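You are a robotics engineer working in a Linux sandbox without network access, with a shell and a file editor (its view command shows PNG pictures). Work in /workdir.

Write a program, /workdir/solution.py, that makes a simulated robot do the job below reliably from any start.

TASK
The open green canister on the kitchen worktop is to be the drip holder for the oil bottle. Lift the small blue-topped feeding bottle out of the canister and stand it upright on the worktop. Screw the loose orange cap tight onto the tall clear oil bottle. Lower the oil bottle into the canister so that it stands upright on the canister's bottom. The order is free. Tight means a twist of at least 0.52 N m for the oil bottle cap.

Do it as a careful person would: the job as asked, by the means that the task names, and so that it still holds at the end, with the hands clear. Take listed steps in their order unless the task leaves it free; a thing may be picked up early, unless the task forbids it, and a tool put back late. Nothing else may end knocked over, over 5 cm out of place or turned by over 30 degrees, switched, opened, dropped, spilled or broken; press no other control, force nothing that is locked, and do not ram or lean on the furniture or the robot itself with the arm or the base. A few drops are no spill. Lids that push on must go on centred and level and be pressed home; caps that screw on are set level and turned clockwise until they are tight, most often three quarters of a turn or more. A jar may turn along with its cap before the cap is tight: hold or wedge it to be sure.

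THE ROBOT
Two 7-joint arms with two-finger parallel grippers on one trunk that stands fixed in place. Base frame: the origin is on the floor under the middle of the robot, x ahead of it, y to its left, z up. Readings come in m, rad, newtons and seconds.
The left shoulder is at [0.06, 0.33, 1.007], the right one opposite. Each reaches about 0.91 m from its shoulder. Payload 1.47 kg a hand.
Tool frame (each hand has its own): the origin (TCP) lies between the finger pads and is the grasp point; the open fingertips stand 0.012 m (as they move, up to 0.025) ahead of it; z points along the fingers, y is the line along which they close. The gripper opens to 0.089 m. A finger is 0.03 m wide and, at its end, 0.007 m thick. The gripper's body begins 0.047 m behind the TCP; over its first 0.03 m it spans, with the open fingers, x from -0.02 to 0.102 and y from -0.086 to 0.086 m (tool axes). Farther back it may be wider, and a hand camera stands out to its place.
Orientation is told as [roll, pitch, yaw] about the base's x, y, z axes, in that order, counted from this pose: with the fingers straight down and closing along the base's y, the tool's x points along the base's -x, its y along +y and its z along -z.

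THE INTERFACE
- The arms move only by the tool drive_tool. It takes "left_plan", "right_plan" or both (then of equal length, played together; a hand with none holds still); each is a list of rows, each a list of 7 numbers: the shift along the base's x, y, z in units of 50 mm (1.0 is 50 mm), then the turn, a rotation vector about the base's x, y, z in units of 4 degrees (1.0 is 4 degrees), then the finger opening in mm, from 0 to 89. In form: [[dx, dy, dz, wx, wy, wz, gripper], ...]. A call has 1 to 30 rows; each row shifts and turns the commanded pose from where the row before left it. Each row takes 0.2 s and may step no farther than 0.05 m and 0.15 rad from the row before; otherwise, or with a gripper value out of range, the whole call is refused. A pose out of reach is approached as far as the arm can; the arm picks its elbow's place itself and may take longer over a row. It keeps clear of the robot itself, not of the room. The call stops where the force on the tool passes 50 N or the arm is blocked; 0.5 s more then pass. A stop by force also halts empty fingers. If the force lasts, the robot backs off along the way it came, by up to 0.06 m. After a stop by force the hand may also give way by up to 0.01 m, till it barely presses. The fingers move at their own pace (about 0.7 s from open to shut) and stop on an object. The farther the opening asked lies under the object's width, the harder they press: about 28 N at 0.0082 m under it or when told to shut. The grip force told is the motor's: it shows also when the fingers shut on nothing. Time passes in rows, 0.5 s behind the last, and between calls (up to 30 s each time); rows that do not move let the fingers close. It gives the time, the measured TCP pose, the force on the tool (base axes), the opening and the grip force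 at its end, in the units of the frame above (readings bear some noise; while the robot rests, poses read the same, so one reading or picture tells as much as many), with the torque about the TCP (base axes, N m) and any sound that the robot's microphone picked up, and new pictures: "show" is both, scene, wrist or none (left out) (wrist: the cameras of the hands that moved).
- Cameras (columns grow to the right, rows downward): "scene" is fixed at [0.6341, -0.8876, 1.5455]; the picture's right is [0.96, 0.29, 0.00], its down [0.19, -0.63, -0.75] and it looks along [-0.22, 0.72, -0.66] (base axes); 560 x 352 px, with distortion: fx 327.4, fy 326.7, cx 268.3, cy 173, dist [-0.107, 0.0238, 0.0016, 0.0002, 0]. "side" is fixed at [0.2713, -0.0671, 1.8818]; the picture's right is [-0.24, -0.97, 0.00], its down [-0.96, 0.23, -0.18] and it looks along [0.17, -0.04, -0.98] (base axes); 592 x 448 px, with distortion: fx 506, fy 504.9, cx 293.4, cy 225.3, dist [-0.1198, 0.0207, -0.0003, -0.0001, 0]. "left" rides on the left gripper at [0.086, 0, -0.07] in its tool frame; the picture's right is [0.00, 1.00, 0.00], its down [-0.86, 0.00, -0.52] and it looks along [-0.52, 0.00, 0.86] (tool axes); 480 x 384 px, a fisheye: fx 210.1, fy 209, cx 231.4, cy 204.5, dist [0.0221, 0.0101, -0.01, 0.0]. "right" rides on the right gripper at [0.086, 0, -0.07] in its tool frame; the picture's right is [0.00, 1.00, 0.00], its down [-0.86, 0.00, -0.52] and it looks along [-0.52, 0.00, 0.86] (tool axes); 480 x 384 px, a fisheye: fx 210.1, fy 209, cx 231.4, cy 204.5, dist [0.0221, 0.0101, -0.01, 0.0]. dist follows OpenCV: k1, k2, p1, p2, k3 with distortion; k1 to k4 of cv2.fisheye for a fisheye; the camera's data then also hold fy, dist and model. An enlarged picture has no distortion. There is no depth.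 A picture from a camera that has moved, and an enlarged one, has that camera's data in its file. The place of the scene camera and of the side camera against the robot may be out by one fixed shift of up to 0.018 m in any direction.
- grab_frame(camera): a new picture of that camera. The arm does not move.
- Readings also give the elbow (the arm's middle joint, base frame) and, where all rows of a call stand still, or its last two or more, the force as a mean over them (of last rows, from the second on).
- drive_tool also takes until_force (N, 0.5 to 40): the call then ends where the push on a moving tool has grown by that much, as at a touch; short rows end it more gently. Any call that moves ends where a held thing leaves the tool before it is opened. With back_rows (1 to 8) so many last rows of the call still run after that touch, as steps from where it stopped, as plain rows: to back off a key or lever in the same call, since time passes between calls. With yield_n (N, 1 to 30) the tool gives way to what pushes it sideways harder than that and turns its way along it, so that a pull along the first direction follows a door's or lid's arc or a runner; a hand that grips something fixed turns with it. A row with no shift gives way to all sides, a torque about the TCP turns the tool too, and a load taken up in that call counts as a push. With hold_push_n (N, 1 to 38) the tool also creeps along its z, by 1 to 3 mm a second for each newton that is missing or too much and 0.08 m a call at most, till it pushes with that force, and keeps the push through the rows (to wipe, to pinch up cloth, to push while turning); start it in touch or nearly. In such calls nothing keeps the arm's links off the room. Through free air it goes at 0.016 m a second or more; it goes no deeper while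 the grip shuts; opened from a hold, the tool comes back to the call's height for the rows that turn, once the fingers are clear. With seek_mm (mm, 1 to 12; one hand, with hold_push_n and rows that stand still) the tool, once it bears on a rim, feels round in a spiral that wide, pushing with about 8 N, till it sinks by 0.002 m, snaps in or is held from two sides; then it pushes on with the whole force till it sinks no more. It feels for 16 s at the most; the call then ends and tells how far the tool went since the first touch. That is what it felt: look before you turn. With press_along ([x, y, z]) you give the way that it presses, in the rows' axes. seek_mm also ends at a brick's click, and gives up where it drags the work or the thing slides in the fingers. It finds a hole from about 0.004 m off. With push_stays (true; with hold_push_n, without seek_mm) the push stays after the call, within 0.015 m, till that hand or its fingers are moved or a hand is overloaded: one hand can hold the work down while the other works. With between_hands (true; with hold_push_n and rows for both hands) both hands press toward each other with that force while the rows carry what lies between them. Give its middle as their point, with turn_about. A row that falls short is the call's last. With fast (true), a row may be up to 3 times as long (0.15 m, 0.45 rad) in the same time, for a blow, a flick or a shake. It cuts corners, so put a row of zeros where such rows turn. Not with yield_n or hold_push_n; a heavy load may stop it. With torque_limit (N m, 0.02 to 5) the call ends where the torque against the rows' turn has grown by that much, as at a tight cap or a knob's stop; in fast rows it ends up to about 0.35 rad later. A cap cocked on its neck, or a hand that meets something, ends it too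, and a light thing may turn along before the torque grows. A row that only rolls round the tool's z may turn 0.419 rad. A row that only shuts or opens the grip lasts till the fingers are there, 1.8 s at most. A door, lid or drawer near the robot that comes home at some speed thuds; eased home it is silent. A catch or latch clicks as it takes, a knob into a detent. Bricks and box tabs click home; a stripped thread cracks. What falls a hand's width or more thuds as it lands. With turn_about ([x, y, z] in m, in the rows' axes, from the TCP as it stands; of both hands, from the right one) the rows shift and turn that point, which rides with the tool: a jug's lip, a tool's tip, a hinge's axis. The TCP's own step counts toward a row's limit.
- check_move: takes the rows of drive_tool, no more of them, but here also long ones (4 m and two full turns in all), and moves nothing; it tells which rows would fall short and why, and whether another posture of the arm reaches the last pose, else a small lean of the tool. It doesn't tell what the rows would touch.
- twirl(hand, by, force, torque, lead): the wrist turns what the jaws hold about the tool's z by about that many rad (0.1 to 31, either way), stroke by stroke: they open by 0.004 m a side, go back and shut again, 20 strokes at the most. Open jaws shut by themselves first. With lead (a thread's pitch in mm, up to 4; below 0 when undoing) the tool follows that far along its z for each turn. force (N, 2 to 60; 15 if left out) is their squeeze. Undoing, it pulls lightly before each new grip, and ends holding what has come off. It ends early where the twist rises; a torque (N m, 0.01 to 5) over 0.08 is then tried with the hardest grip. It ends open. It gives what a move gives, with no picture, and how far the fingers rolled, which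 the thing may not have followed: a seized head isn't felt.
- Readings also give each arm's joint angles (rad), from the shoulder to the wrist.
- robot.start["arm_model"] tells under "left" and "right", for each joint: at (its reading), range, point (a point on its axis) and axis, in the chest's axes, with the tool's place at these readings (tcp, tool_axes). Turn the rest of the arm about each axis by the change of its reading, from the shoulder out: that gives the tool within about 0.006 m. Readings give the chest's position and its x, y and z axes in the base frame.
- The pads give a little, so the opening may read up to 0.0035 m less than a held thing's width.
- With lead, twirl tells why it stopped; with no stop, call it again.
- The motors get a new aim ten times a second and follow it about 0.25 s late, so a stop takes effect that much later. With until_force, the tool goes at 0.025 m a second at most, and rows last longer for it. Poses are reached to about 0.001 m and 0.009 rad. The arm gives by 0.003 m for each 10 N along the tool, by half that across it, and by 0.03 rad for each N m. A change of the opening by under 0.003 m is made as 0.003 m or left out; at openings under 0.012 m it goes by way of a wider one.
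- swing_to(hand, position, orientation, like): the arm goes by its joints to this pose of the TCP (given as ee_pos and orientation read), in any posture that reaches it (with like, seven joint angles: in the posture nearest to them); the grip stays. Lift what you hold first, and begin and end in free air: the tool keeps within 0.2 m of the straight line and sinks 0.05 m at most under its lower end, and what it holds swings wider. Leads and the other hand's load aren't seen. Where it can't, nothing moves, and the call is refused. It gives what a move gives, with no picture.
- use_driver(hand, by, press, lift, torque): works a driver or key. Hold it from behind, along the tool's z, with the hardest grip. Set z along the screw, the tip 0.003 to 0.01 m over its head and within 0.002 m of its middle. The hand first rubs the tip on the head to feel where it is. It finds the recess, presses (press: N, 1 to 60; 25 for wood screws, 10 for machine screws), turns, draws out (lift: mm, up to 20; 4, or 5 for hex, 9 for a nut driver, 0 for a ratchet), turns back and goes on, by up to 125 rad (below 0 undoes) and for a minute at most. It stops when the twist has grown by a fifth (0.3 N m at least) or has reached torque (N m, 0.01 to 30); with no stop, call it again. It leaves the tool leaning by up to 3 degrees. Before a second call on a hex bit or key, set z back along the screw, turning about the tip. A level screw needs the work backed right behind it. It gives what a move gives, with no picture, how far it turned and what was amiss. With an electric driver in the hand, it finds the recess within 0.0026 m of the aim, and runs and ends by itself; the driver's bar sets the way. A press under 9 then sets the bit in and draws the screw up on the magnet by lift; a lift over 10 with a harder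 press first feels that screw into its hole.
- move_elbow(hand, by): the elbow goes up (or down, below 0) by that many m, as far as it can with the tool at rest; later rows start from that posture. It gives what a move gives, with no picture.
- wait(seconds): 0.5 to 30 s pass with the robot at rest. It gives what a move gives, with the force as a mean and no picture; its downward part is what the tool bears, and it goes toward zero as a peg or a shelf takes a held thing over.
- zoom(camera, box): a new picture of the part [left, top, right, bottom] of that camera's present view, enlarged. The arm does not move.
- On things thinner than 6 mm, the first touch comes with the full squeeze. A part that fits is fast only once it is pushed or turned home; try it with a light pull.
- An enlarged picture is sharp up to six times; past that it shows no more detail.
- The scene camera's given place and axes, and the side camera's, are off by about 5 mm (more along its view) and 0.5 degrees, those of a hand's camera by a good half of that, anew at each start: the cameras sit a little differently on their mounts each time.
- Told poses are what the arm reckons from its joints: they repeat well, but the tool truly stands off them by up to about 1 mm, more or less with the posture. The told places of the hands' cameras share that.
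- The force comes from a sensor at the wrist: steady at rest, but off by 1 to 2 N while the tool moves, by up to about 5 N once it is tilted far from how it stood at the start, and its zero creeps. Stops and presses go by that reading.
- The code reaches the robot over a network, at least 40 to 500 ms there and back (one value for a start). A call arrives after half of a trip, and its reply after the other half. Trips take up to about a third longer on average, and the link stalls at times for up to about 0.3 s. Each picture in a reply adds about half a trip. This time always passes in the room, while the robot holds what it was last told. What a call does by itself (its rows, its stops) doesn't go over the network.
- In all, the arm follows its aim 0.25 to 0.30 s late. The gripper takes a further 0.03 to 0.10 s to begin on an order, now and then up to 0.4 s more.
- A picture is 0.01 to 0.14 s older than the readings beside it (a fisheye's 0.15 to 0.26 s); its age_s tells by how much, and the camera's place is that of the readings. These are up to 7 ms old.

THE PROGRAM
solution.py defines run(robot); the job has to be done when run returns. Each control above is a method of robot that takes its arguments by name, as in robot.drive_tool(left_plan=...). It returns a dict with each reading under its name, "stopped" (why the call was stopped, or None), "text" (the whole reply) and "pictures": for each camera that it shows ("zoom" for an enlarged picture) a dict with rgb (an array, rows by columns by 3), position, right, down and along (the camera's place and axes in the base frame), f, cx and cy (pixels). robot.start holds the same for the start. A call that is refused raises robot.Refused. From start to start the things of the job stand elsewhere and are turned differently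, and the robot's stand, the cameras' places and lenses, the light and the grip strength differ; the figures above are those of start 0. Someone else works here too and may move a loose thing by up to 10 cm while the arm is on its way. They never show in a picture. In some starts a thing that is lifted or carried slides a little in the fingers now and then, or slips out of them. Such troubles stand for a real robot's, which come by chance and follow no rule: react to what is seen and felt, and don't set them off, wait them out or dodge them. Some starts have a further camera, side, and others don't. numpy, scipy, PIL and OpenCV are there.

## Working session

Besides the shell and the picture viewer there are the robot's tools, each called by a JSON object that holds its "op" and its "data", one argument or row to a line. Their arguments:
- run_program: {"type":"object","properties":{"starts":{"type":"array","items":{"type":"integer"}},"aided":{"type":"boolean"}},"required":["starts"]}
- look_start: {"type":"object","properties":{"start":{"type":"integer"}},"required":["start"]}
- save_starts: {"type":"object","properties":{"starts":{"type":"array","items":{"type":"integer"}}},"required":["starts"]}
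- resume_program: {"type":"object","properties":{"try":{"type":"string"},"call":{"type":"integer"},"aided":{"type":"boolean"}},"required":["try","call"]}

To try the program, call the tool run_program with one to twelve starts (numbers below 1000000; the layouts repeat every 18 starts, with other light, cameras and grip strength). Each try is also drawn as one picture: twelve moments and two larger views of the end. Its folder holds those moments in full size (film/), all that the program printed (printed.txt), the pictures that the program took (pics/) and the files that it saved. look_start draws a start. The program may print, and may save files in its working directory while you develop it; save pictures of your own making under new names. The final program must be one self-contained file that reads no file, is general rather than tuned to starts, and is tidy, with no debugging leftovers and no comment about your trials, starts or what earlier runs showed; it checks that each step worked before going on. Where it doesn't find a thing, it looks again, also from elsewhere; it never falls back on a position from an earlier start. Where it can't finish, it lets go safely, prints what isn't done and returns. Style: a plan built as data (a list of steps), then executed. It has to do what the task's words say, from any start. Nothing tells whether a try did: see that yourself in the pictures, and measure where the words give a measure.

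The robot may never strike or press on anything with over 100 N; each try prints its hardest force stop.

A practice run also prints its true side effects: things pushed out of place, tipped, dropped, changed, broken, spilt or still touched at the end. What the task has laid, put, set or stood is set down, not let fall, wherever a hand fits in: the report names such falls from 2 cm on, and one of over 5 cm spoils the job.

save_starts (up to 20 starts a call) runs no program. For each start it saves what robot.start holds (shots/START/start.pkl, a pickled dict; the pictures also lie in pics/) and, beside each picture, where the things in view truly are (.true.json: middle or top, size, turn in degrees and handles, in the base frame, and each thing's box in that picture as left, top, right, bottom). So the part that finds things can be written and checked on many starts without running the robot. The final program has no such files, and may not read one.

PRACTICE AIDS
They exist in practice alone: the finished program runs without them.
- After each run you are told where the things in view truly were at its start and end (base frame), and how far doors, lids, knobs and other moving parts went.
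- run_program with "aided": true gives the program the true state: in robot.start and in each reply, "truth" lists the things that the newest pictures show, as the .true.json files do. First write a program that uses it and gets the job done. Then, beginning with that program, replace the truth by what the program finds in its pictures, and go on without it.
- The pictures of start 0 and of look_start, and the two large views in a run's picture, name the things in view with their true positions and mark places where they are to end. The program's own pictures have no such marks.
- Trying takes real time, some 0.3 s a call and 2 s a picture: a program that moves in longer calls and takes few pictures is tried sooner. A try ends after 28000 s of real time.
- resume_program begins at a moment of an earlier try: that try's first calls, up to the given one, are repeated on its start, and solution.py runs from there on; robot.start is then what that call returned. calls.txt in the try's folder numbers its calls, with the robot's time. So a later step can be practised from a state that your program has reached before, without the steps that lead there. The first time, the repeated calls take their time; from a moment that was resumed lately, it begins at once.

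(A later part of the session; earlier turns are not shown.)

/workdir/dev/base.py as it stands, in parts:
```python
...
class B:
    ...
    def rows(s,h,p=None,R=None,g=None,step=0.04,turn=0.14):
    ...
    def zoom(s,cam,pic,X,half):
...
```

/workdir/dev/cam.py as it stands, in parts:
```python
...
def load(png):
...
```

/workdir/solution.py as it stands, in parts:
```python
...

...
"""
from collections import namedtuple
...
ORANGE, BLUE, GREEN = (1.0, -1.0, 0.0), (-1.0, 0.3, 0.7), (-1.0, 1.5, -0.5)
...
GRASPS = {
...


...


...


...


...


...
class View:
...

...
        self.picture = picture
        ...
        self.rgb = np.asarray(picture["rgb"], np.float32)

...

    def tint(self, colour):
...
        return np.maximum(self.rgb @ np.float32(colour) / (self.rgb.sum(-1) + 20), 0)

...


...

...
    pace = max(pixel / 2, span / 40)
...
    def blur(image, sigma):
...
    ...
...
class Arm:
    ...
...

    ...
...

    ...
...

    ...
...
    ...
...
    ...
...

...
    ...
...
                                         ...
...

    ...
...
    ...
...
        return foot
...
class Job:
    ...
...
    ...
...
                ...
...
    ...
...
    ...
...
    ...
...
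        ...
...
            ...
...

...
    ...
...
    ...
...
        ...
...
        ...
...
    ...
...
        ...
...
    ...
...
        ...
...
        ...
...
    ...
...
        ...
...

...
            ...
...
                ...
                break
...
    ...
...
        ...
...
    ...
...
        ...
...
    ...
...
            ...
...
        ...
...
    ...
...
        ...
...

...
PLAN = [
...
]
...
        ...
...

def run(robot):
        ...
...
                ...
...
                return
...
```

```bash
cd /workdir/dev
cat > main.py <<'E'
"""Cap the oil bottle, take the feeding bottle out of the canister and stand the oil bottle in its place.

The right hand holds the oil bottle on the worktop while the left hand screws the cap on; the right hand
then moves both bottles. Things are found by their coloured outlines in the pictures of the hands' cameras.
Lengths are in m and angles in rad; only finger openings are in mm. The place of a thing is the middle of its foot.
"""
from collections import namedtuple

import cv2
import numpy as np
from scipy.spatial.transform import Rotation

deg = np.radians
UP = np.array([0.0, 0.0, 1.0])
FINGERS_DOWN = np.diag([-1.0, 1.0, -1.0])

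# ------------------------------------------------------------------------------------------------ the things

# colour: weights on R, G and B; circles: radius and height of the two edges of the part that has this colour.
Thing = namedtuple("Thing", "name colour circles hollow radius height")
ORANGE, BLUE, GREEN = (1.0, -1.0, 0.0), (-1.0, 0.3, 0.7), (-1.0, 1.5, -0.5)
BOTTLE = Thing("open oil bottle", ORANGE, ((0.0202, 0.1753), (0.0201, 0.1773)), True, 0.031, 0.198)
CAP = Thing("cap", ORANGE, ((0.0212, 0.0), (0.0210, 0.0194)), False, 0.021, 0.049)
CAPPED = Thing("capped oil bottle", ORANGE, ((0.0209, 0.1766), (0.0208, 0.2012)), False, 0.031, 0.231)
FEEDER = Thing("feeding bottle", BLUE, ((0.021, 0.128), (0.021, 0.150)), False, 0.025, 0.150)
CANISTER = Thing("canister", GREEN, ((0.0508, 0.0), (0.0553, 0.1425)), False, 0.055, 0.142)
CANISTER_FLOOR = 0.004
CAP_SEAT = 0.184
TWIST = 0.72

# ------------------------------------------------------------------------------------------------- the robot

SHOULDERS = {"left": np.array([0.06, 0.33, 1.007]), "right": np.array([0.06, -0.33, 1.007])}
POSTURES = {"left": [0.1, -0.7, 0.0, 2.1, 0.25, 1.4, -0.7], "right": [0.0, -0.3, 0.0, 1.4, 0.0, 1.4, 0.0]}
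LOOKOUTS = {  # x, y and bearing of a hand that looks down on the worktop
    "left": [(0.36, 0.22, deg(-50)), (0.42, 0.02, deg(-40)), (0.36, -0.12, deg(-60)), (0.52, 0.04, deg(-30))],
    "right": [(0.40, -0.34, 0.0), (0.45, -0.16, 0.0), (0.54, -0.28, 0.0), (0.34, -0.20, deg(30)), (0.42, -0.46, 0.0)],
}
LOOKOUT_HEIGHT, LOOKOUT_TILT = 1.17, deg(30)
WORK_AREA = np.array([[0.26, -0.62], [0.86, 0.16]])
TOP_DOWN_REACH = 0.62
WRIST_RANGE = 2.6
FINGERTIPS = 0.0215
HAND = np.array([  # spheres that cover a hand: x, y, z in its tool frame, and radius
    [0, 0.04, 0, 0.018], [0, -0.04, 0, 0.018], [0, 0.05, -0.04, 0.025], [0, -0.05, -0.04, 0.025],
    [0, 0.05, -0.075, 0.035], [0, -0.05, -0.075, 0.035], [0.07, 0, -0.075, 0.032],
    [0, 0, -0.12, 0.045], [0, 0, -0.18, 0.045], [0, 0, -0.24, 0.055],
])

# height of the TCP over the thing's foot, tilt of the fingers, opening to come and go with, reading when shut
Grasp = namedtuple("Grasp", "height tilt opening width")
GRASPS = {
    BOTTLE: Grasp(0.075, deg(90), 89, 0.057),
    CAP: Grasp(0.027, 0.0, 60, 0.041),
    FEEDER: Grasp(0.130, deg(28), 59, 0.049),
    CAPPED: Grasp(0.148, deg(65), 74, 0.057),
}


class Setback(Exception):
    """A step has not worked out."""


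def require(condition, complaint):
    if not condition:
        raise Setback(complaint)


# -------------------------------------------------------------------------------------------------- geometry

def unit(vectors):
    return vectors / np.maximum(np.linalg.norm(vectors, axis=-1, keepdims=True), 1e-9)


def at(point, z):
    return np.array([point[0], point[1], z])


def apart(a, b):
    """Distance over the ground."""
    return np.linalg.norm(a[..., :2] - b[..., :2], axis=-1)


def heading(bearing):
    return np.array([np.cos(bearing), np.sin(bearing), 0.0])


def tool(bearing, tilt):
    """Axes of a hand whose camera side faces `bearing` and whose fingers are raised that way by `tilt`."""
    x = np.cos(tilt) * heading(bearing) + np.sin(tilt) * UP
    z = np.sin(tilt) * heading(bearing) - np.cos(tilt) * UP
    return np.stack([x, np.cross(z, x), z], 1)


def grid(low, high, pace):
    ticks = (np.arange(a, b + pace / 2, pace) for a, b in zip(low, high))
    return np.stack(np.meshgrid(*ticks, indexing="ij"), -1)


def gap(spheres, radii, places):
    """Least distance of a group of spheres from the things standing at `places`."""
    gaps = [np.hypot(np.maximum(apart(spheres, foot) - thing.radius, 0),
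                     np.maximum(spheres[..., 2] - foot[..., 2] - thing.height, 0)) - radii
            for thing, foot in places.items()]
    return np.min(gaps, axis=(0, -1))


def hand_gap(position, bearing, tilt, places):
    return gap(position[..., None, :] + HAND[:, :3] @ tool(bearing, tilt).T, HAND[:, 3], places)


def lack(value, wanted):
    return np.maximum(wanted - value, 0)


# ---------------------------------------------------------------------------------------------------- seeing

class View:
    """A picture of a hand's camera, plain or enlarged."""

    def __init__(self, picture, correction):
        self.picture = picture
        self.eye = np.array(picture["position"], float) + correction
        self.axes = np.array([picture[key] for key in ("right", "down", "along")], float)
        self.rgb = np.asarray(picture["rgb"], np.float32)

    def project(self, points):
        lens = self.picture
        x, y, z = np.moveaxis((points - self.eye) @ self.axes.T, -1, 0)
        if lens.get("model") == "fisheye":
            radius = np.hypot(x, y) + 1e-12
            angle = np.minimum(np.arctan2(radius, z), 1.45)
            scale = angle * np.polyval([*lens["dist"][::-1], 1.0], angle**2) / radius
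        else:
            scale = 1 / np.maximum(z, 1e-3)
        return np.stack([lens["cx"] + lens["f"] * x * scale, lens["cy"] + lens.get("fy", lens["f"]) * y * scale], -1)

    def tint(self, colour):
        """How much of the colour each pixel has, whatever its brightness."""
        return np.maximum(self.rgb @ np.float32(colour) / (self.rgb.sum(-1) + 20), 0)

    def sample(self, image, points):
        pixels = self.project(points).astype(np.float32)
        values = cv2.remap(image, pixels.reshape(len(pixels), -1, 2), None, cv2.INTER_LINEAR, borderValue=np.nan)
        return values.reshape(pixels.shape[:-1])


def outline(thing, feet, eye, count):
    """Points on the outline that the coloured part of an upright thing shows to `eye`, and their outward normals."""
    spokes = np.array([heading(turn) for turn in np.linspace(0, 2 * np.pi, count, endpoint=False)])

    def normals_at(points):
        normals = unit(np.cross(np.cross(UP, spokes), eye - points))
        return normals * np.sign((normals * spokes).sum(-1, keepdims=True))

    low, high = (feet[..., None, :] + height * UP + radius * spokes for radius, height in thing.circles)
    points = np.where(((low - high) * normals_at(high)).sum(-1, keepdims=True) > 0, low, high)
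    return points, normals_at(points)


def likeness(view, image, thing, feet):
    """For each place, the share of the outline that has the thing's colour inside and not outside."""
    points, normals = outline(thing, feet, view.eye, 20)
    depths = np.array([[-0.008], [-0.0015 if thing.hollow else -0.004], [0.005]])
    deep, rim, outside = np.moveaxis(view.sample(image, points[:, :, None] + depths * normals[:, :, None]), -1, 0)
    contrast = 2 * (rim - np.maximum(deep, outside)) if thing.hollow else np.minimum(rim, deep) - outside
    return np.nan_to_num(np.clip(contrast / 0.25, -0.2, 1)).mean(-1)


def guesses(view, thing, low, high):
    """The likeliest places of the thing within a box, best first."""
    feet = grid(low, high, 0.0025 if thing.hollow else 0.004).reshape(-1, 3)
    image = view.tint(thing.colour)
    scores = np.concatenate([likeness(view, image, thing, feet[i:i + 2000]) for i in range(0, len(feet), 2000)])
    for _ in range(3):
        if scores.max() < 0.3:
            return
        best = feet[np.argmax(scores)]
        yield best
        scores[np.linalg.norm(feet - best, axis=-1) < 0.02] = 0


def edge_offsets(view, image, points, normals, span, pixel):
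    """How far along each normal the colour ends, and whether it ends clearly."""
    pace = max(pixel / 2, span / 40)
    width = int(np.ceil(max(1.5 * pixel, 0.0008) / pace))
    half = int(np.ceil(span / pace)) + width
    offsets = np.arange(-half, half + 1) * pace
    profiles = view.sample(image, points[:, None] + offsets[:, None] * normals[:, None])
    kernel = np.r_[np.ones(width), 0, -np.ones(width)] / width
    drops = np.nan_to_num(np.lib.stride_tricks.sliding_window_view(profiles, len(kernel), 1) @ kernel)
    offsets = offsets[width:-width]
    best = np.argmax(drops * (1 - 0.4 * (offsets / offsets[-1]) ** 2), 1)
    strength = drops[np.arange(len(best)), best]
    nearby = np.abs(offsets - offsets[best, None]) <= width * pace
    peaks = np.maximum(drops - 0.7 * strength[:, None], 0) * nearby + 1e-12
    return peaks @ offsets / peaks.sum(1), strength > 0.08


def fit(view, thing, foot):
    """Shift the thing's outline onto the colour edges; gives its place and the share of the outline that fits."""
    image = view.tint(thing.colour)
    for span in (0.008, 0.005, 0.003, 0.002, 0.002):
        points, normals = outline(thing, foot, view.eye, 90)
        pixel = np.linalg.norm(points.mean(0) - view.eye) / view.picture["f"]
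        offsets, clear = edge_offsets(view, image, points, normals, span, pixel)
        slack, shift = max(pixel, 0.0004), np.zeros(3)
        for scale in (span / 2, span / 4, span / 8, 0, 0):
            weights = clear / (1 + ((offsets - normals @ shift) / max(scale, slack)) ** 2) ** 2
            shift = np.linalg.solve(normals.T * weights @ normals + 20 * span * np.eye(3), normals.T @ (weights * offsets))
        foot = foot + shift
    return foot, np.mean(clear & (np.abs(offsets - normals @ shift) < 2 * slack))


def agreement(views, points):
    """How well two views agree on the pattern at each point of a level grid; it is high only on the bare worktop."""
    def blur(image, sigma):
        return cv2.GaussianBlur(image, (0, 0), sigma)

    shades = [np.nan_to_num(view.sample(np.log(view.rgb.sum(-1) + 30), points)) for view in views]
    a, b = (np.clip(blur(shade, 0.8) - blur(shade, 3), -0.15, 0.15) for shade in shades)
    return blur(a * b, 7) / (np.sqrt(blur(a * a, 7) * blur(b * b, 7)) + 1e-4)


def level_grid(area, z):
    return grid(at(area[0], z), at(area[1], z), 0.002)[:, :, 0]


def worktop_level(views):
    middle = WORK_AREA.mean(0) + [[-0.14, -0.2], [0.1, 0.2]]
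    heights = np.arange(0.70, 0.90, 0.002)
    scores = [agreement(views, level_grid(middle, z)).mean() for z in heights]
    require(max(scores) > 0.25, "the worktop is not to be made out")
    return heights[np.argmax(scores)]


# ---------------------------------------------------------------------------------------------------- an arm

class Arm:
    def __init__(self, robot, name):
        self.robot, self.name = robot, name
        self.reply = robot.start
        self.opening = 89
        self.load = None
        self.camera_shift = np.zeros(3)

    def read(self, key):
        return np.array(self.reply[f"{self.name}_{key}"], float)

    @property
    def position(self):
        return self.read("ee_pos")

    @property
    def axes(self):
        return Rotation.from_euler("xyz", self.read("orientation")).as_matrix() @ FINGERS_DOWN

    @property
    def wrist(self):
        return self.read("joint angles")[6]

    @property
    def attitude(self):
        """Bearing and tilt; the bearing is counted so that turning to another one keeps the wrist in its range."""
        _, y, z = self.axes.T
        outward = self.outward(self.position)
        bearing = outward + (np.arctan2(y[0], -y[1]) - outward + np.pi) % (2 * np.pi) - np.pi
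        return bearing, np.arctan2(z @ heading(bearing), -z[2])

    def outward(self, point):
        x, y, _ = point - SHOULDERS[self.name]
        return np.arctan2(y, x)

    def row(self, shift=(0, 0, 0), turn=(0, 0, 0)):
        return [*map(float, np.divide(shift, 0.05)), *map(float, np.divide(turn, deg(4))), float(self.opening)]

    def drive(self, rows, **options):
        """Run the rows; tells whether they were stopped."""
        for first in range(0, len(rows), 30):
            self.reply = self.robot.drive_tool(**{f"{self.name}_plan": rows[first:first + 30]}, **options)
            if self.load and self.read("grip_width") < 0.025:
                lost, self.load = self.load, None
                raise Setback(f"the {lost.name} has slipped out of the fingers")
            if self.reply["stopped"]:
                return True
        return False

    def rows_to(self, target, attitude, pace):
        shift, start = target - self.position, self.attitude
        end = start if attitude is None else attitude
        turn = np.linalg.norm(np.subtract(end, start))
        count = int(np.ceil(max(np.linalg.norm(shift) / pace, turn / (0.07 if self.load else 0.12), 1)))
        frames = [self.axes] + [tool(*between) for between in np.linspace(start, end, count + 1)[1:]]
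        return [self.row(shift / count, Rotation.from_matrix(new @ old.T).as_rotvec())
                for old, new in zip(frames, frames[1:])]

    def move(self, target, attitude=None, pace=None):
        """Go straight through free air and come to rest."""
        stopped = self.drive(self.rows_to(target, attitude, pace or (0.022 if self.load else 0.04)) + [self.row()])
        require(not stopped, f"the {self.name} hand was stopped on its way")
        require(np.linalg.norm(self.position - target) < 0.008, f"the {self.name} hand does not get to its aim")

    def feel(self, target, attitude=None, force=4, pace=0.003):
        """Go slowly as far as the target or a touch; tells whether there was a touch."""
        return self.drive(self.rows_to(target, attitude, pace), until_force=force)

    def roll(self, angle, pace=0.35, **options):
        """Turn a hand that points down about its own axis, anticlockwise from above."""
        count = int(np.ceil(abs(angle) / pace + 1e-9))
        return self.drive([self.row(turn=angle / count * UP)] * count + [self.row()], **options)

    def open(self, opening):
        self.load, self.opening = None, opening
        self.drive([self.row()])

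    def shut_on(self, thing):
        self.open(0)
        require(abs(self.read("grip_width") - GRASPS[thing].width) < 0.006, f"the {thing.name} is not in the fingers")
        self.load = thing

    def unfold(self):
        x, y, bearing = LOOKOUTS[self.name][0]
        orientation = Rotation.from_matrix(tool(bearing, LOOKOUT_TILT) @ FINGERS_DOWN).as_euler("xyz")
        self.reply = self.robot.swing_to(hand=self.name, position=[x, y, LOOKOUT_HEIGHT],
                                         orientation=orientation.tolist(), like=POSTURES[self.name])
        require(np.linalg.norm(self.position - [x, y, LOOKOUT_HEIGHT]) < 0.01, f"the {self.name} arm is held up")

    def look_out(self, x, y, bearing):
        self.move(np.array([x, y, LOOKOUT_HEIGHT]), (bearing, LOOKOUT_TILT))
        return self.view()

    def view(self):
        return View(self.robot.grab_frame(camera=self.name)["pictures"][self.name], self.axes @ self.camera_shift)

    def enlarge(self, view, points):
        pixels, size = view.project(points), view.rgb.shape[1::-1]
        half = max(40, 0.5 * np.ptp(pixels, axis=0).max() + 14)
        middle = (pixels.min(0) + pixels.max(0)) / 2
        box = np.clip([middle - half, middle + half], 0, size)
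        if half > 110 or np.ptp(box, axis=0).min() < 30:
            return view
        reply = self.robot.zoom(camera=self.name, box=box.astype(int).ravel().tolist())
        return View(reply["pictures"]["zoom"], self.axes @ self.camera_shift)

    def find(self, thing, low, high, view=None):
        """The place of the thing if it stands upright within the box, else None."""
        view = view or self.view()
        for guess in guesses(view, thing, low, high):
            points, _ = outline(thing, guess, view.eye, 24)
            foot, quality = fit(self.enlarge(view, points), thing, guess)
            sight = foot + np.mean(thing.circles, 0)[1] * UP - view.eye
            tolerance = 0.012 + 0.05 * abs(sight[2])
            if quality > 0.5 and low[2] - tolerance < foot[2] < high[2] + tolerance:
                # From far above, the known height tells the distance better than the size does.
                from_above = low[2] == high[2] and sight[2] < -0.11
                return foot + sight * (low[2] - foot[2]) / sight[2] if from_above else foot
        return None

    def load_place(self):
        """Where the foot of the held thing hangs now."""
        nominal = self.position - GRASPS[self.load].height * UP
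        foot = self.find(self.load, nominal - [0.016, 0.016, 0.036], nominal + 0.016)
        require(foot is not None, f"the {self.load.name} does not sit right in the fingers")
        return foot

    def true_up(self, foot, sure=(1, 1, 1)):
        """Correct the camera's place by a held thing whose place is known along the `sure` axes of the tool."""
        error = self.axes.T @ (foot - self.load_place()) * sure
        require(np.linalg.norm(self.camera_shift + error) < 0.015, f"the {self.load.name} is gripped off its middle")
        self.camera_shift += error


# --------------------------------------------------------------------------------------------------- the job

class Job:
    def __init__(self, robot):
        self.left, self.right = Arm(robot, "left"), Arm(robot, "right")
        self.level = None
        self.map = None
        self.place = dict.fromkeys((BOTTLE, CAP, FEEDER, CANISTER))

    # Keeping track of the things

    def others(self, *things):
        return {thing: foot for thing, foot in self.place.items() if thing not in things}

    def resting(self, foot):
        """The place put on what bears it: the worktop or the canister's bottom."""
        inside = apart(foot, self.place[CANISTER]) < CANISTER.radius
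        return at(foot, self.level + CANISTER_FLOOR * inside)

    def spot(self, arm, thing, reach=0.13):
        near = at(self.place[thing], self.level)
        return arm.find(thing, near - [reach, reach, 0], near + [reach, reach, 0])

    def search(self, arm, thing, view=None):
        """Look for the thing all over the worktop, from one lookout after another."""
        box = [at(corner, self.level) for corner in WORK_AREA]
        foot = arm.find(thing, *box, view)
        for lookout in LOOKOUTS[arm.name]:
            if foot is None:
                foot = arm.find(thing, *box, arm.look_out(*lookout))
        require(foot is not None, f"the {thing.name} is not to be seen standing on the worktop")
        self.place[thing] = at(foot, self.level)

    def confirm(self, arm, thing, slack=0.02):
        """See that the thing is still about where it was; gives its place as seen."""
        foot = self.spot(arm, thing)
        require(foot is not None, f"the {thing.name} is no longer where it was")
        if apart(foot, self.place[thing]) > slack:
            self.place[thing] = at(foot, self.level)
            raise Setback(f"the {thing.name} has moved")
        return at(foot, self.level)

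    def free_spots(self, vacated=None):
        """Places on the worktop, and how much bare worktop lies around each."""
        points, bare = self.map
        if vacated is not None:
            bare = bare | (apart(points, vacated) < 0.05)
        room = 0.002 * cv2.distanceTransform(np.pad(bare, 1).astype(np.uint8), cv2.DIST_L2, 5)[1:-1, 1:-1]
        spots = points[::4, ::4].reshape(-1, 3).copy()
        spots[:, 2] = self.level
        return spots, room[::4, ::4].ravel()

    # Moves that the steps share

    def usual_bearing(self, thing, foot):
        if thing is BOTTLE:
            return np.clip(deg(90) - (foot[0] - 0.38) * 1.8, deg(50), deg(95))
        return deg(60) if thing is FEEDER else deg(78)

    def roomy_bearing(self, thing, bearings, usual, standoff=0.0):
        """The bearing nearest to the usual one that leaves the hand room among the other things."""
        grasp, others = GRASPS[thing], self.others(thing)
        grip = self.place[thing] + grasp.height * UP

        def cost(bearing):
            path = np.linspace(grip, grip - standoff * heading(bearing), 3)
            return 100 * lack(hand_gap(path, bearing, grasp.tilt, others).min(), 0.03) + abs(bearing - usual)

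        return min(bearings, key=cost)

    def approach(self, arm, thing, attitude, stations):
        """Pass the stations, given from the grasp, seeing at each that the thing is there; gives the grasp."""
        for station in stations:
            arm.move(self.place[thing] + GRASPS[thing].height * UP + station, attitude)
            self.place[thing] = self.confirm(arm, thing)
        grip = self.resting(self.place[thing]) + GRASPS[thing].height * UP
        arm.move(grip + stations[-1], attitude)
        return grip

    def centre_over(self, thing):
        """The thing's place from two opposite views of the left hand, whose errors cancel; winds the wrist up."""
        left, height = self.left, self.level + 0.27
        attitude = (left.outward(self.place[thing]) - deg(30), 0.0)
        left.move(at(self.place[thing], height), attitude)
        first = self.confirm(left, thing, 0.025)
        left.roll(np.pi)
        second = self.confirm(left, thing, 0.025)
        require(apart(first, second) < 0.03, f"the two views of the {thing.name} differ")
        self.place[thing] = (first + second) / 2

    def set_down(self, arm, foot, attitude=None, hanging=None):
        """Lower the held thing onto the place till it bears."""
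        hang = arm.position - (arm.load_place() if hanging is None else hanging)
        arm.move(at(foot + hang, arm.position[2]), attitude)
        if arm.position[2] - hang[2] > foot[2] + 0.04:
            touched = arm.feel(foot + hang + 0.02 * UP, attitude, pace=0.01)
            require(not touched, f"the {arm.load.name} meets something on its way down")
        require(arm.feel(foot + hang - 0.02 * UP, attitude, force=3, pace=0.002), f"nothing bears the {arm.load.name}")

    def withdraw(self, arm):
        """Take an empty hand up and away from the things."""
        if arm.position[2] < self.level + 0.29:
            arm.move(arm.position + 0.04 * UP)
            arm.move(at(arm.position - 0.05 * arm.axes[:, 2], self.level + 0.31))

    def let_go(self, arm):
        """Put what the hand holds back where it came from, open the fingers and withdraw."""
        thing = arm.load
        if thing:
            grip = self.resting(self.place[thing]) + GRASPS[thing].height * UP
            if apart(arm.position, grip) > 0.01 and thing is not BOTTLE:
                arm.move(at(arm.position, self.level + 0.20 + GRASPS[thing].height + 0.03 * (thing is CAP)))
                arm.move(at(grip, arm.position[2]))
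            arm.feel(at(arm.position, grip[2] - 0.015), force=3, pace=0.004)
        if arm.opening == 0:
            arm.open(min(89, max(GRASPS[thing].opening if thing else 70, 1000 * arm.read("grip_width") + 10)))
        if self.level is not None:
            self.withdraw(arm)

    # The steps

    def unfold_arms(self):
        self.left.unfold()
        self.right.unfold()

    def survey(self):
        right = self.right
        self.left.move(at(LOOKOUTS["left"][0], LOOKOUT_HEIGHT), (LOOKOUTS["left"][0][2], LOOKOUT_TILT))
        views = [right.look_out(*lookout) for lookout in LOOKOUTS["right"][:2]]
        seen_level = worktop_level(views)
        points = level_grid(WORK_AREA, seen_level)
        self.map = points, agreement(views, points) > 0.4
        if self.level is None:
            self.level = seen_level
        for thing in self.place:
            self.search(right, thing, views[1] if apart(right.position, np.array(LOOKOUTS["right"][1])) < 0.005 else None)

    def hold_bottle(self):
        right, grasp = self.right, GRASPS[BOTTLE]
        usual = self.usual_bearing(BOTTLE, self.place[BOTTLE])
        bearing = self.roomy_bearing(BOTTLE, usual + deg(np.arange(-40, 11, 5)), usual, 0.11)
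        attitude, back = (bearing, grasp.tilt), -heading(bearing)
        right.opening = grasp.opening
        right.move(self.place[BOTTLE] + 0.11 * back + 0.32 * UP, (bearing, deg(55)))
        self.approach(right, BOTTLE, attitude, [0.11 * back + 0.15 * UP])
        right.move(self.place[BOTTLE] + 0.11 * back + grasp.height * UP, attitude)
        grip = self.approach(right, BOTTLE, attitude, [0.065 * back])
        require(not right.feel(grip, attitude, pace=0.01), "the hand meets something at the oil bottle")
        right.shut_on(BOTTLE)

    def bring_bottle(self):
        """Stand the oil bottle where the left hand can work on it and still has room to take the cap."""
        right, grasp, start = self.right, GRASPS[BOTTLE], self.place[BOTTLE]
        attitude = (deg(85), grasp.tilt)
        spots, room = self.free_spots(vacated=start)
        others = self.others(BOTTLE)
        way = np.linspace(start, spots, 6) + grasp.height * UP
        hand_room = np.min([hand_gap(points, bearing, grasp.tilt, others) for points, bearing
                            in zip(way[1:], np.linspace(right.attitude[0], attitude[0], 6)[1:])], 0)
        bottle_room = gap(np.moveaxis(way[1:], 0, 1) - grasp.height * UP, BOTTLE.radius, others)
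        cost = (3 * lack(room, 0.042) + 3 * lack(TOP_DOWN_REACH, apart(spots, SHOULDERS["left"]))
                + lack(apart(spots, others[CAP]), 0.115) + lack(apart(spots, others[CANISTER]), 0.16)
                + 2 * lack(hand_room, 0.02) + 2 * lack(bottle_room, 0.015)
                + 0.1 * lack(room, 0.07) + 0.01 * apart(spots, start))
        spot = spots[np.argmin(cost)]
        right.move(right.position + 0.012 * UP, pace=0.006)
        right.move(at(spot, right.position[2]), attitude, pace=0.015)
        self.place[BOTTLE] = spot
        require(right.feel(spot + (grasp.height - 0.02) * UP, attitude, force=3, pace=0.002), "nothing bears the oil bottle")
        right.open(66)
        right.move(spot + grasp.height * UP, attitude)
        right.shut_on(BOTTLE)
        right.true_up(right.position - grasp.height * UP, sure=(0, 1, 0))

    def take_cap(self):
        left, grasp = self.left, GRASPS[CAP]
        if self.spot(left, CAP) is None:
            self.search(left, CAP)
        left.opening = grasp.opening
        self.centre_over(CAP)
        cap = self.place[CAP]
        outward = left.outward(cap)
        bearing = self.roomy_bearing(CAP, outward + deg(np.arange(-150, 151, 10)), outward + deg(120))
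        attitude = (bearing, 0.0)
        left.move(at(cap, left.position[2]), attitude)
        left.move(cap + 0.085 * UP, attitude)
        self.confirm(left, CAP, 0.013)
        left.move(cap + 0.045 * UP, attitude)
        left.move(cap + 0.040 * UP, attitude)
        touched = left.feel(cap + 0.004 * UP, attitude, pace=0.0015)
        level = left.position[2] - FINGERTIPS
        require(touched and abs(level - self.level) < 0.014, "the fingers do not reach the worktop beside the cap")
        self.level = level
        self.place = {thing: at(foot, level) for thing, foot in self.place.items()}
        left.move(self.place[CAP] + grasp.height * UP, attitude)
        left.shut_on(CAP)
        left.true_up(at(cap, level))

    def seat_cap(self):
        left, grasp = self.left, GRASPS[CAP]
        left.move(at(left.position, self.level + 0.27))
        self.centre_over(BOTTLE)
        seat, attitude = self.place[BOTTLE] + CAP_SEAT * UP, (left.attitude[0], 0.0)
        hang = left.position - left.load_place()
        left.move(seat + hang + 0.030 * UP, attitude)
        left.move(seat + hang + 0.022 * UP, attitude)
        require(left.feel(seat + hang - 0.008 * UP, attitude, pace=0.002), "the cap does not meet the neck")
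        if left.position[2] - hang[2] > seat[2] + 0.005:
            left.drive([left.row()] * 5, hold_push_n=8, seek_mm=5)
        cap = left.load_place()
        require(abs(cap[2] - seat[2]) < 0.005, "the cap does not go down over the neck")
        if np.linalg.norm(left.position - cap - grasp.height * UP) > 0.002:
            left.open(grasp.opening)
            left.move(at(seat, cap[2] + grasp.height), attitude)
            left.shut_on(CAP)

    def screw_cap(self):
        left, turned = self.left, 0.0
        for _ in range(4):
            if left.wrist < -WRIST_RANGE + 0.5:
                left.open(GRASPS[CAP].opening)
                left.roll(WRIST_RANGE - left.wrist)
                left.shut_on(CAP)
            start = left.wrist
            stopped = left.roll(-WRIST_RANGE - start, pace=0.2, hold_push_n=5, torque_limit=0.2)
            turned += start - left.wrist
            if stopped:
                break
        height = left.load_place()[2] - self.level
        require(stopped and turned > 2 and height < CAP_SEAT + 0.002, "the cap does not run down its thread")

    def tighten_cap(self):
        left = self.left
        left.open(GRASPS[CAP].opening)
        if left.wrist < 0:
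            left.roll(1.5)
        unloaded = left.read("wrist_torque")[2]
        left.shut_on(CAP)
        twist = 0.0
        for _ in range(25):
            left.roll(-0.04)
            twist = max(twist, left.read("wrist_torque")[2] - unloaded)
            if twist > TWIST:
                break
        require(twist > 0.8 * TWIST, f"the cap takes no more than {twist:.2f} N m")
        left.open(GRASPS[CAP].opening)
        self.place = {CAPPED: self.place[BOTTLE], **self.others(BOTTLE, CAP)}

    def leave_bottle(self):
        self.withdraw(self.left)
        self.left.move(at(LOOKOUTS["left"][0], LOOKOUT_HEIGHT), (LOOKOUTS["left"][0][2], LOOKOUT_TILT))
        self.right.open(89)
        self.right.move(self.right.position - 0.07 * self.right.axes[:, 2])
        self.withdraw(self.right)

    def take_feeder(self):
        right, grasp = self.right, GRASPS[FEEDER]
        attitude = (self.usual_bearing(FEEDER, self.place[FEEDER]), grasp.tilt)
        right.opening = grasp.opening
        stations = [0.16 * UP - 0.03 * heading(attitude[0]), 0.06 * UP]
        grip = self.approach(right, FEEDER, attitude, stations)
        require(not right.feel(grip, attitude, force=5, pace=0.005), "the hand meets something at the feeding bottle")
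        right.shut_on(FEEDER)
        right.true_up(at(right.position, grip[2] - grasp.height))

    def lift_over_rim(self):
        right = self.right
        clear = self.level + CANISTER.height + 0.03
        right.move(at(right.position, clear + GRASPS[right.load].height), pace=0.015)
        sag = clear - right.load_place()[2]
        if sag > 0.005:
            right.move(right.position + sag * UP)

    def stand_feeder(self):
        """Stand the feeding bottle on bare worktop, out of the way of the hand that will move the oil bottle."""
        right, grasp = self.right, GRASPS[CAPPED]
        spots, room = self.free_spots()
        bearing = self.usual_bearing(CAPPED, self.place[CAPPED])
        later = [self.place[thing] + grasp.height * UP - back * heading(bearing)
                 for thing in (CAPPED, CANISTER) for back in (0.0, 0.08)]
        spheres = np.concatenate([point + HAND[:, :3] @ tool(bearing, grasp.tilt).T for point in later])
        hand_room = gap(spheres, np.tile(HAND[:, 3], len(later)), {FEEDER: spots[:, None]})
        way = np.linspace(self.place[FEEDER], spots, 6)
        cost = (3 * lack(room, 0.06) + 2 * lack(hand_room, 0.045) + 0.1 * lack(room, 0.09)
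                + 3 * lack(apart(way, self.place[CAPPED]).min(0), 0.13)
                + lack(apart(spots, self.place[CAPPED]), 0.16) + lack(apart(spots, self.place[CANISTER]), 0.18)
                + 0.03 * apart(spots, self.place[FEEDER]))
        spot, attitude = spots[np.argmin(cost)], right.attitude
        self.lift_over_rim()
        right.move(at(spot, right.position[2]), attitude)
        self.set_down(right, spot, attitude)
        require(abs(right.load_place()[2] - self.level) < 0.008, "the feeding bottle does not come down on the worktop")
        self.place[FEEDER] = spot
        right.open(80)
        right.move(right.position + 0.09 * UP)
        self.place[FEEDER] = self.confirm(right, FEEDER)
        self.withdraw(right)

    def take_capped(self):
        right, grasp = self.right, GRASPS[CAPPED]
        usual = self.usual_bearing(CAPPED, self.place[CAPPED])
        bearing = self.roomy_bearing(CAPPED, usual + deg(np.arange(-30, 21, 5)), usual, 0.07)
        attitude, back = (bearing, grasp.tilt), -heading(bearing)
        right.opening = 85
        right.move(self.place[CAPPED] + 0.10 * back + 0.31 * UP, attitude)
        grip = self.approach(right, CAPPED, attitude, [0.10 * back + 0.10 * UP, 0.07 * back + 0.02 * UP])
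        require(not right.feel(grip, attitude, pace=0.01), "the hand meets something at the oil bottle")
        right.shut_on(CAPPED)
        right.true_up(at(right.position, grip[2] - grasp.height))

    def lower_capped(self):
        left, right, grasp = self.left, self.right, GRASPS[CAPPED]
        attitude = (self.usual_bearing(CAPPED, self.place[CANISTER]), grasp.tilt)
        left.move(self.place[CANISTER] + [-0.20, 0.18, 0.32], (deg(-45), deg(50)))
        self.lift_over_rim()
        for _ in range(4):
            canister = self.spot(left, CANISTER)
            require(canister is not None, "the canister is no longer where it was")
            self.place[CANISTER] = at(canister, self.level)
            if apart(canister, right.position) < 0.01:
                break
            right.move(at(canister, right.position[2]), attitude)
        floor = self.resting(canister)
        self.set_down(right, floor, attitude)
        require(abs(right.load_place()[2] - floor[2]) < 0.008, "the oil bottle does not reach the canister's bottom")
        self.place[CAPPED] = at(floor, self.level)
        right.open(grasp.opening)
        right.move(right.position + 0.035 * UP)
        right.move(right.position + 0.04 * UP - 0.10 * heading(attitude[0]))
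        self.place[CAPPED] = self.confirm(right, CAPPED)
        self.withdraw(right)

    def inspect(self):
        self.survey()
        canister = self.place[CANISTER]
        require(apart(self.place[CAPPED], canister) < 0.035, "the oil bottle is not in the canister")
        require(apart(self.place[FEEDER], canister) > 0.07, "the feeding bottle is still in the canister")


# After a setback the hands named let go, and the plan goes on from the step named.
Step = namedtuple("Step", "name action hands resume")
PLAN = [
    Step("unfold the arms", Job.unfold_arms, (), "unfold the arms"),
    Step("find the things", Job.survey, (), "find the things"),
    Step("take hold of the oil bottle", Job.hold_bottle, ("right",), "find the things"),
    Step("bring it to the left hand", Job.bring_bottle, ("right",), "find the things"),
    Step("pick up the cap", Job.take_cap, ("left",), "pick up the cap"),
    Step("set the cap on the neck", Job.seat_cap, ("left",), "pick up the cap"),
    Step("screw the cap down", Job.screw_cap, (), "screw the cap down"),
    Step("tighten the cap", Job.tighten_cap, (), "tighten the cap"),
    Step("let go of the oil bottle", Job.leave_bottle, (), "let go of the oil bottle"),
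    Step("find the things again", Job.survey, (), "find the things again"),
    Step("take hold of the feeding bottle", Job.take_feeder, ("right",), "find the things again"),
    Step("stand it on the worktop", Job.stand_feeder, ("right",), "find the things again"),
    Step("take hold of the capped bottle", Job.take_capped, ("right",), "take hold of the capped bottle"),
    Step("lower it into the canister", Job.lower_capped, ("right",), "take hold of the capped bottle"),
    Step("check the result", Job.inspect, (), "check the result"),
]
TRIES = 4


def release(job, hands):
    for hand in hands:
        try:
            job.let_go(getattr(job, hand))
        except Setback as trouble:
            print(f"While letting go: {trouble}.")


def run(robot):
    job, names = Job(robot), [step.name for step in PLAN]
    setbacks, index = dict.fromkeys(names, 0), 0
    while index < len(PLAN):
        step = PLAN[index]
        try:
            step.action(job)
            index += 1
        except (Setback, robot.Refused) as trouble:
            print(f"Setback in '{step.name}': {trouble}.")
            setbacks[step.name] += 1
            if setbacks[step.name] == TRIES:
                release(job, ("left", "right"))
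                print("Not done: " + "; ".join(names[index:]) + ".")
                return
            release(job, step.hands)
            index = names.index(step.resume)
    print("Done.")
E
cat > trace.py <<'E'


# ---- dev tracing (not in the final file)
import traceback as _tb
_out = None
def _log(*a):
    print(*a, file=_out, flush=True)
def _f(v, k=1000): return None if v is None else np.round(np.asarray(v, float) * k, 1).tolist()
_drive, _find, _fit, _run, _tu = Arm.drive, Arm.find, fit, run, Arm.true_up
def _d(self, rows, **o):
    try: return _drive(self, rows, **o)
    finally:
        r = self.reply
        extra = [l for l in r['text'].split('\n') if ':' not in l or 'sound' in l]
        _log('  t%.1f' % r['t'], self.name[0], 'n%d' % len(rows), o or '', _f(self.position), 'att', _f(np.degrees(self.attitude), 1), 'F', _f(self.read('contact_force'), 1), 'Mz %.2f' % self.read('wrist_torque')[2], 'w', _f(self.read('grip_width')), 'j7 %.2f' % self.wrist, ('STOP ' + r['stopped'][:110]) if r['stopped'] else '', extra or '')
def _fi(view, thing, foot):
    f, q = _fit(view, thing, foot); _log('      fit', thing.name, 'guess', _f(foot), '->', _f(f), 'q %.2f' % q); return f, q
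def _fn(self, thing, low, high, view=None):
    f = _find(self, thing, low, high, view); _log('    FIND', self.name[0], thing.name, _f(f), 'rel', None if f is None else _f(self.axes.T @ (f - self.position))); return f
def _t(self, *a, **k):
    _tu(self, *a, **k); _log('    SHIFT', self.name, _f(self.camera_shift))
Arm.drive, Arm.find, fit, Arm.true_up = _d, _fn, _fi, _t
def _wrap(step):
    def act(job):
        _log('STEP', step.name)
        try: step.action(job)
        except BaseException as e:
            _log('EXC', repr(e)); raise
        _log('  END level', job.level, {t.name: _f(p) for t, p in job.place.items()}, 'qL', job.left.reply['left_joint angles'], 'qR', job.right.reply['right_joint angles'])
    return step._replace(action=act)
PLAN[:] = [_wrap(s) for s in PLAN]
def run(robot):
    global _out
    _out = open('out.txt', 'w')
    try: _run(robot)
    except Exception:
        _log(_tb.format_exc()); raise
E
cat > mk.sh <<'E'
cd /workdir/dev
if [ "$1" = clean ]; then cp main.py ../solution.py; else cat main.py trace.py $2 > ../solution.py; fi
python3 -c "import ast;ast.parse(open('/workdir/solution.py').read())"
E
sh mk.sh dev; python3 -m pyflakes main.py 2>&1 | head
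```

```text
python3.13: No module named pyflakes
```

{"op": "run_program", "data": {
  "starts": [0,11]
}}

```text
start 0: the program ran to its end; ended at 240 s after 164 calls; force stops 0; side effects: none; picture: runs/010_start0/film.png
truly, at the start (base frame, m): feeding bottle middle [0.59, -0.04, 0.879], turned -90.0 degrees; terrazzo worktop top [0.51, -0.23, 0.8], turned -90.0 degrees; oil bottle middle [0.425, -0.248, 0.899], turned 177.0 degrees; canister middle [0.59, -0.04, 0.871], turned -90.0 degrees; drinking glass middle [0.74, 0.22, 1.291], turned -90.0 degrees; soup bowl middle [0.78, 0.07, 1.272], turned -90.0 degrees; oil bottle cap middle [0.42, -0.05, 0.81], turned -90.0 degrees
truly, at the end (base frame, m): feeding bottle middle [0.46, 0.095, 0.876], turned -91.0 degrees; terrazzo worktop top [0.51, -0.23, 0.8], turned -90.0 degrees; oil bottle middle [0.59, -0.039, 0.903], turned 176.0 degrees; canister middle [0.59, -0.04, 0.871], turned -90.0 degrees; oil bottle cap middle [0.59, -0.039, 0.996], turned 34.0 degrees; drinking glass middle [0.74, 0.22, 1.291], turned -90.0 degrees; soup bowl middle [0.78, 0.07, 1.272], turned -90.0 degrees; steel fork middle [0.725, 0.0, 0.889], turned -161.0 degrees; rice paddle middle [0.76, -0.01, 0.899], turned 0.0 degrees
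truly, parts that move: kitchen tap lever turns from 0 (shut) to 85 (open) degrees: -0 at the start, -0 to -0 on the way, -0 at the end
Done.

start 11: the program ran to its end; ended at 96 s after 75 calls; force stops 0; side effects: none; picture: runs/010_start11/film.png
truly, at the start (base frame, m): feeding bottle middle [0.69, -0.04, 0.879], turned -90.0 degrees; terrazzo worktop top [0.61, -0.23, 0.8], turned -90.0 degrees; oil bottle middle [0.639, -0.329, 0.899], turned -2.0 degrees; canister middle [0.69, -0.04, 0.871], turned -90.0 degrees
truly, at the end (base frame, m): feeding bottle middle [0.69, -0.04, 0.879], turned -90.0 degrees; terrazzo worktop top [0.61, -0.23, 0.8], turned -90.0 degrees; oil bottle middle [0.485, -0.121, 0.899], turned 17.0 degrees; canister middle [0.69, -0.04, 0.871], turned -90.0 degrees; oil bottle cap middle [0.622, -0.062, 0.81], turned -54.0 degrees; steel fork middle [0.825, 0.0, 0.889], turned -178.0 degrees; rice paddle middle [0.86, -0.01, 0.899], turned 0.0 degrees; soup bowl middle [0.88, 0.07, 1.272], turned -90.0 degrees; cutlery holder middle [0.85, -0.003, 0.85], turned -90.0 degrees; training cup middle [0.931, 0.037, 0.946], turned -12.0 degrees; drinking glass middle [0.84, 0.22, 1.291], turned -90.0 degrees
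truly, parts that move: rice cooker lever slides from 0 (shut) to 18 (open) mm: -0 at the start, -0 to -0 on the way, -0 at the end
Setback in 'set the cap on the neck': the cap has slipped out of the fingers.
Setback in 'pick up the cap': the cap has moved.
Setback in 'pick up the cap': the left hand does not get to its aim.
Setback in 'pick up the cap': the left hand does not get to its aim.
Setback in 'pick up the cap': the left hand does not get to its aim.
Not done: pick up the cap; set the cap on the neck; screw the cap down; tighten the cap; let go of the oil bottle; find the things again; take hold of the feeding bottle; stand it on the worktop; take hold of the capped bottle; lower it into the canister; check the result.
```

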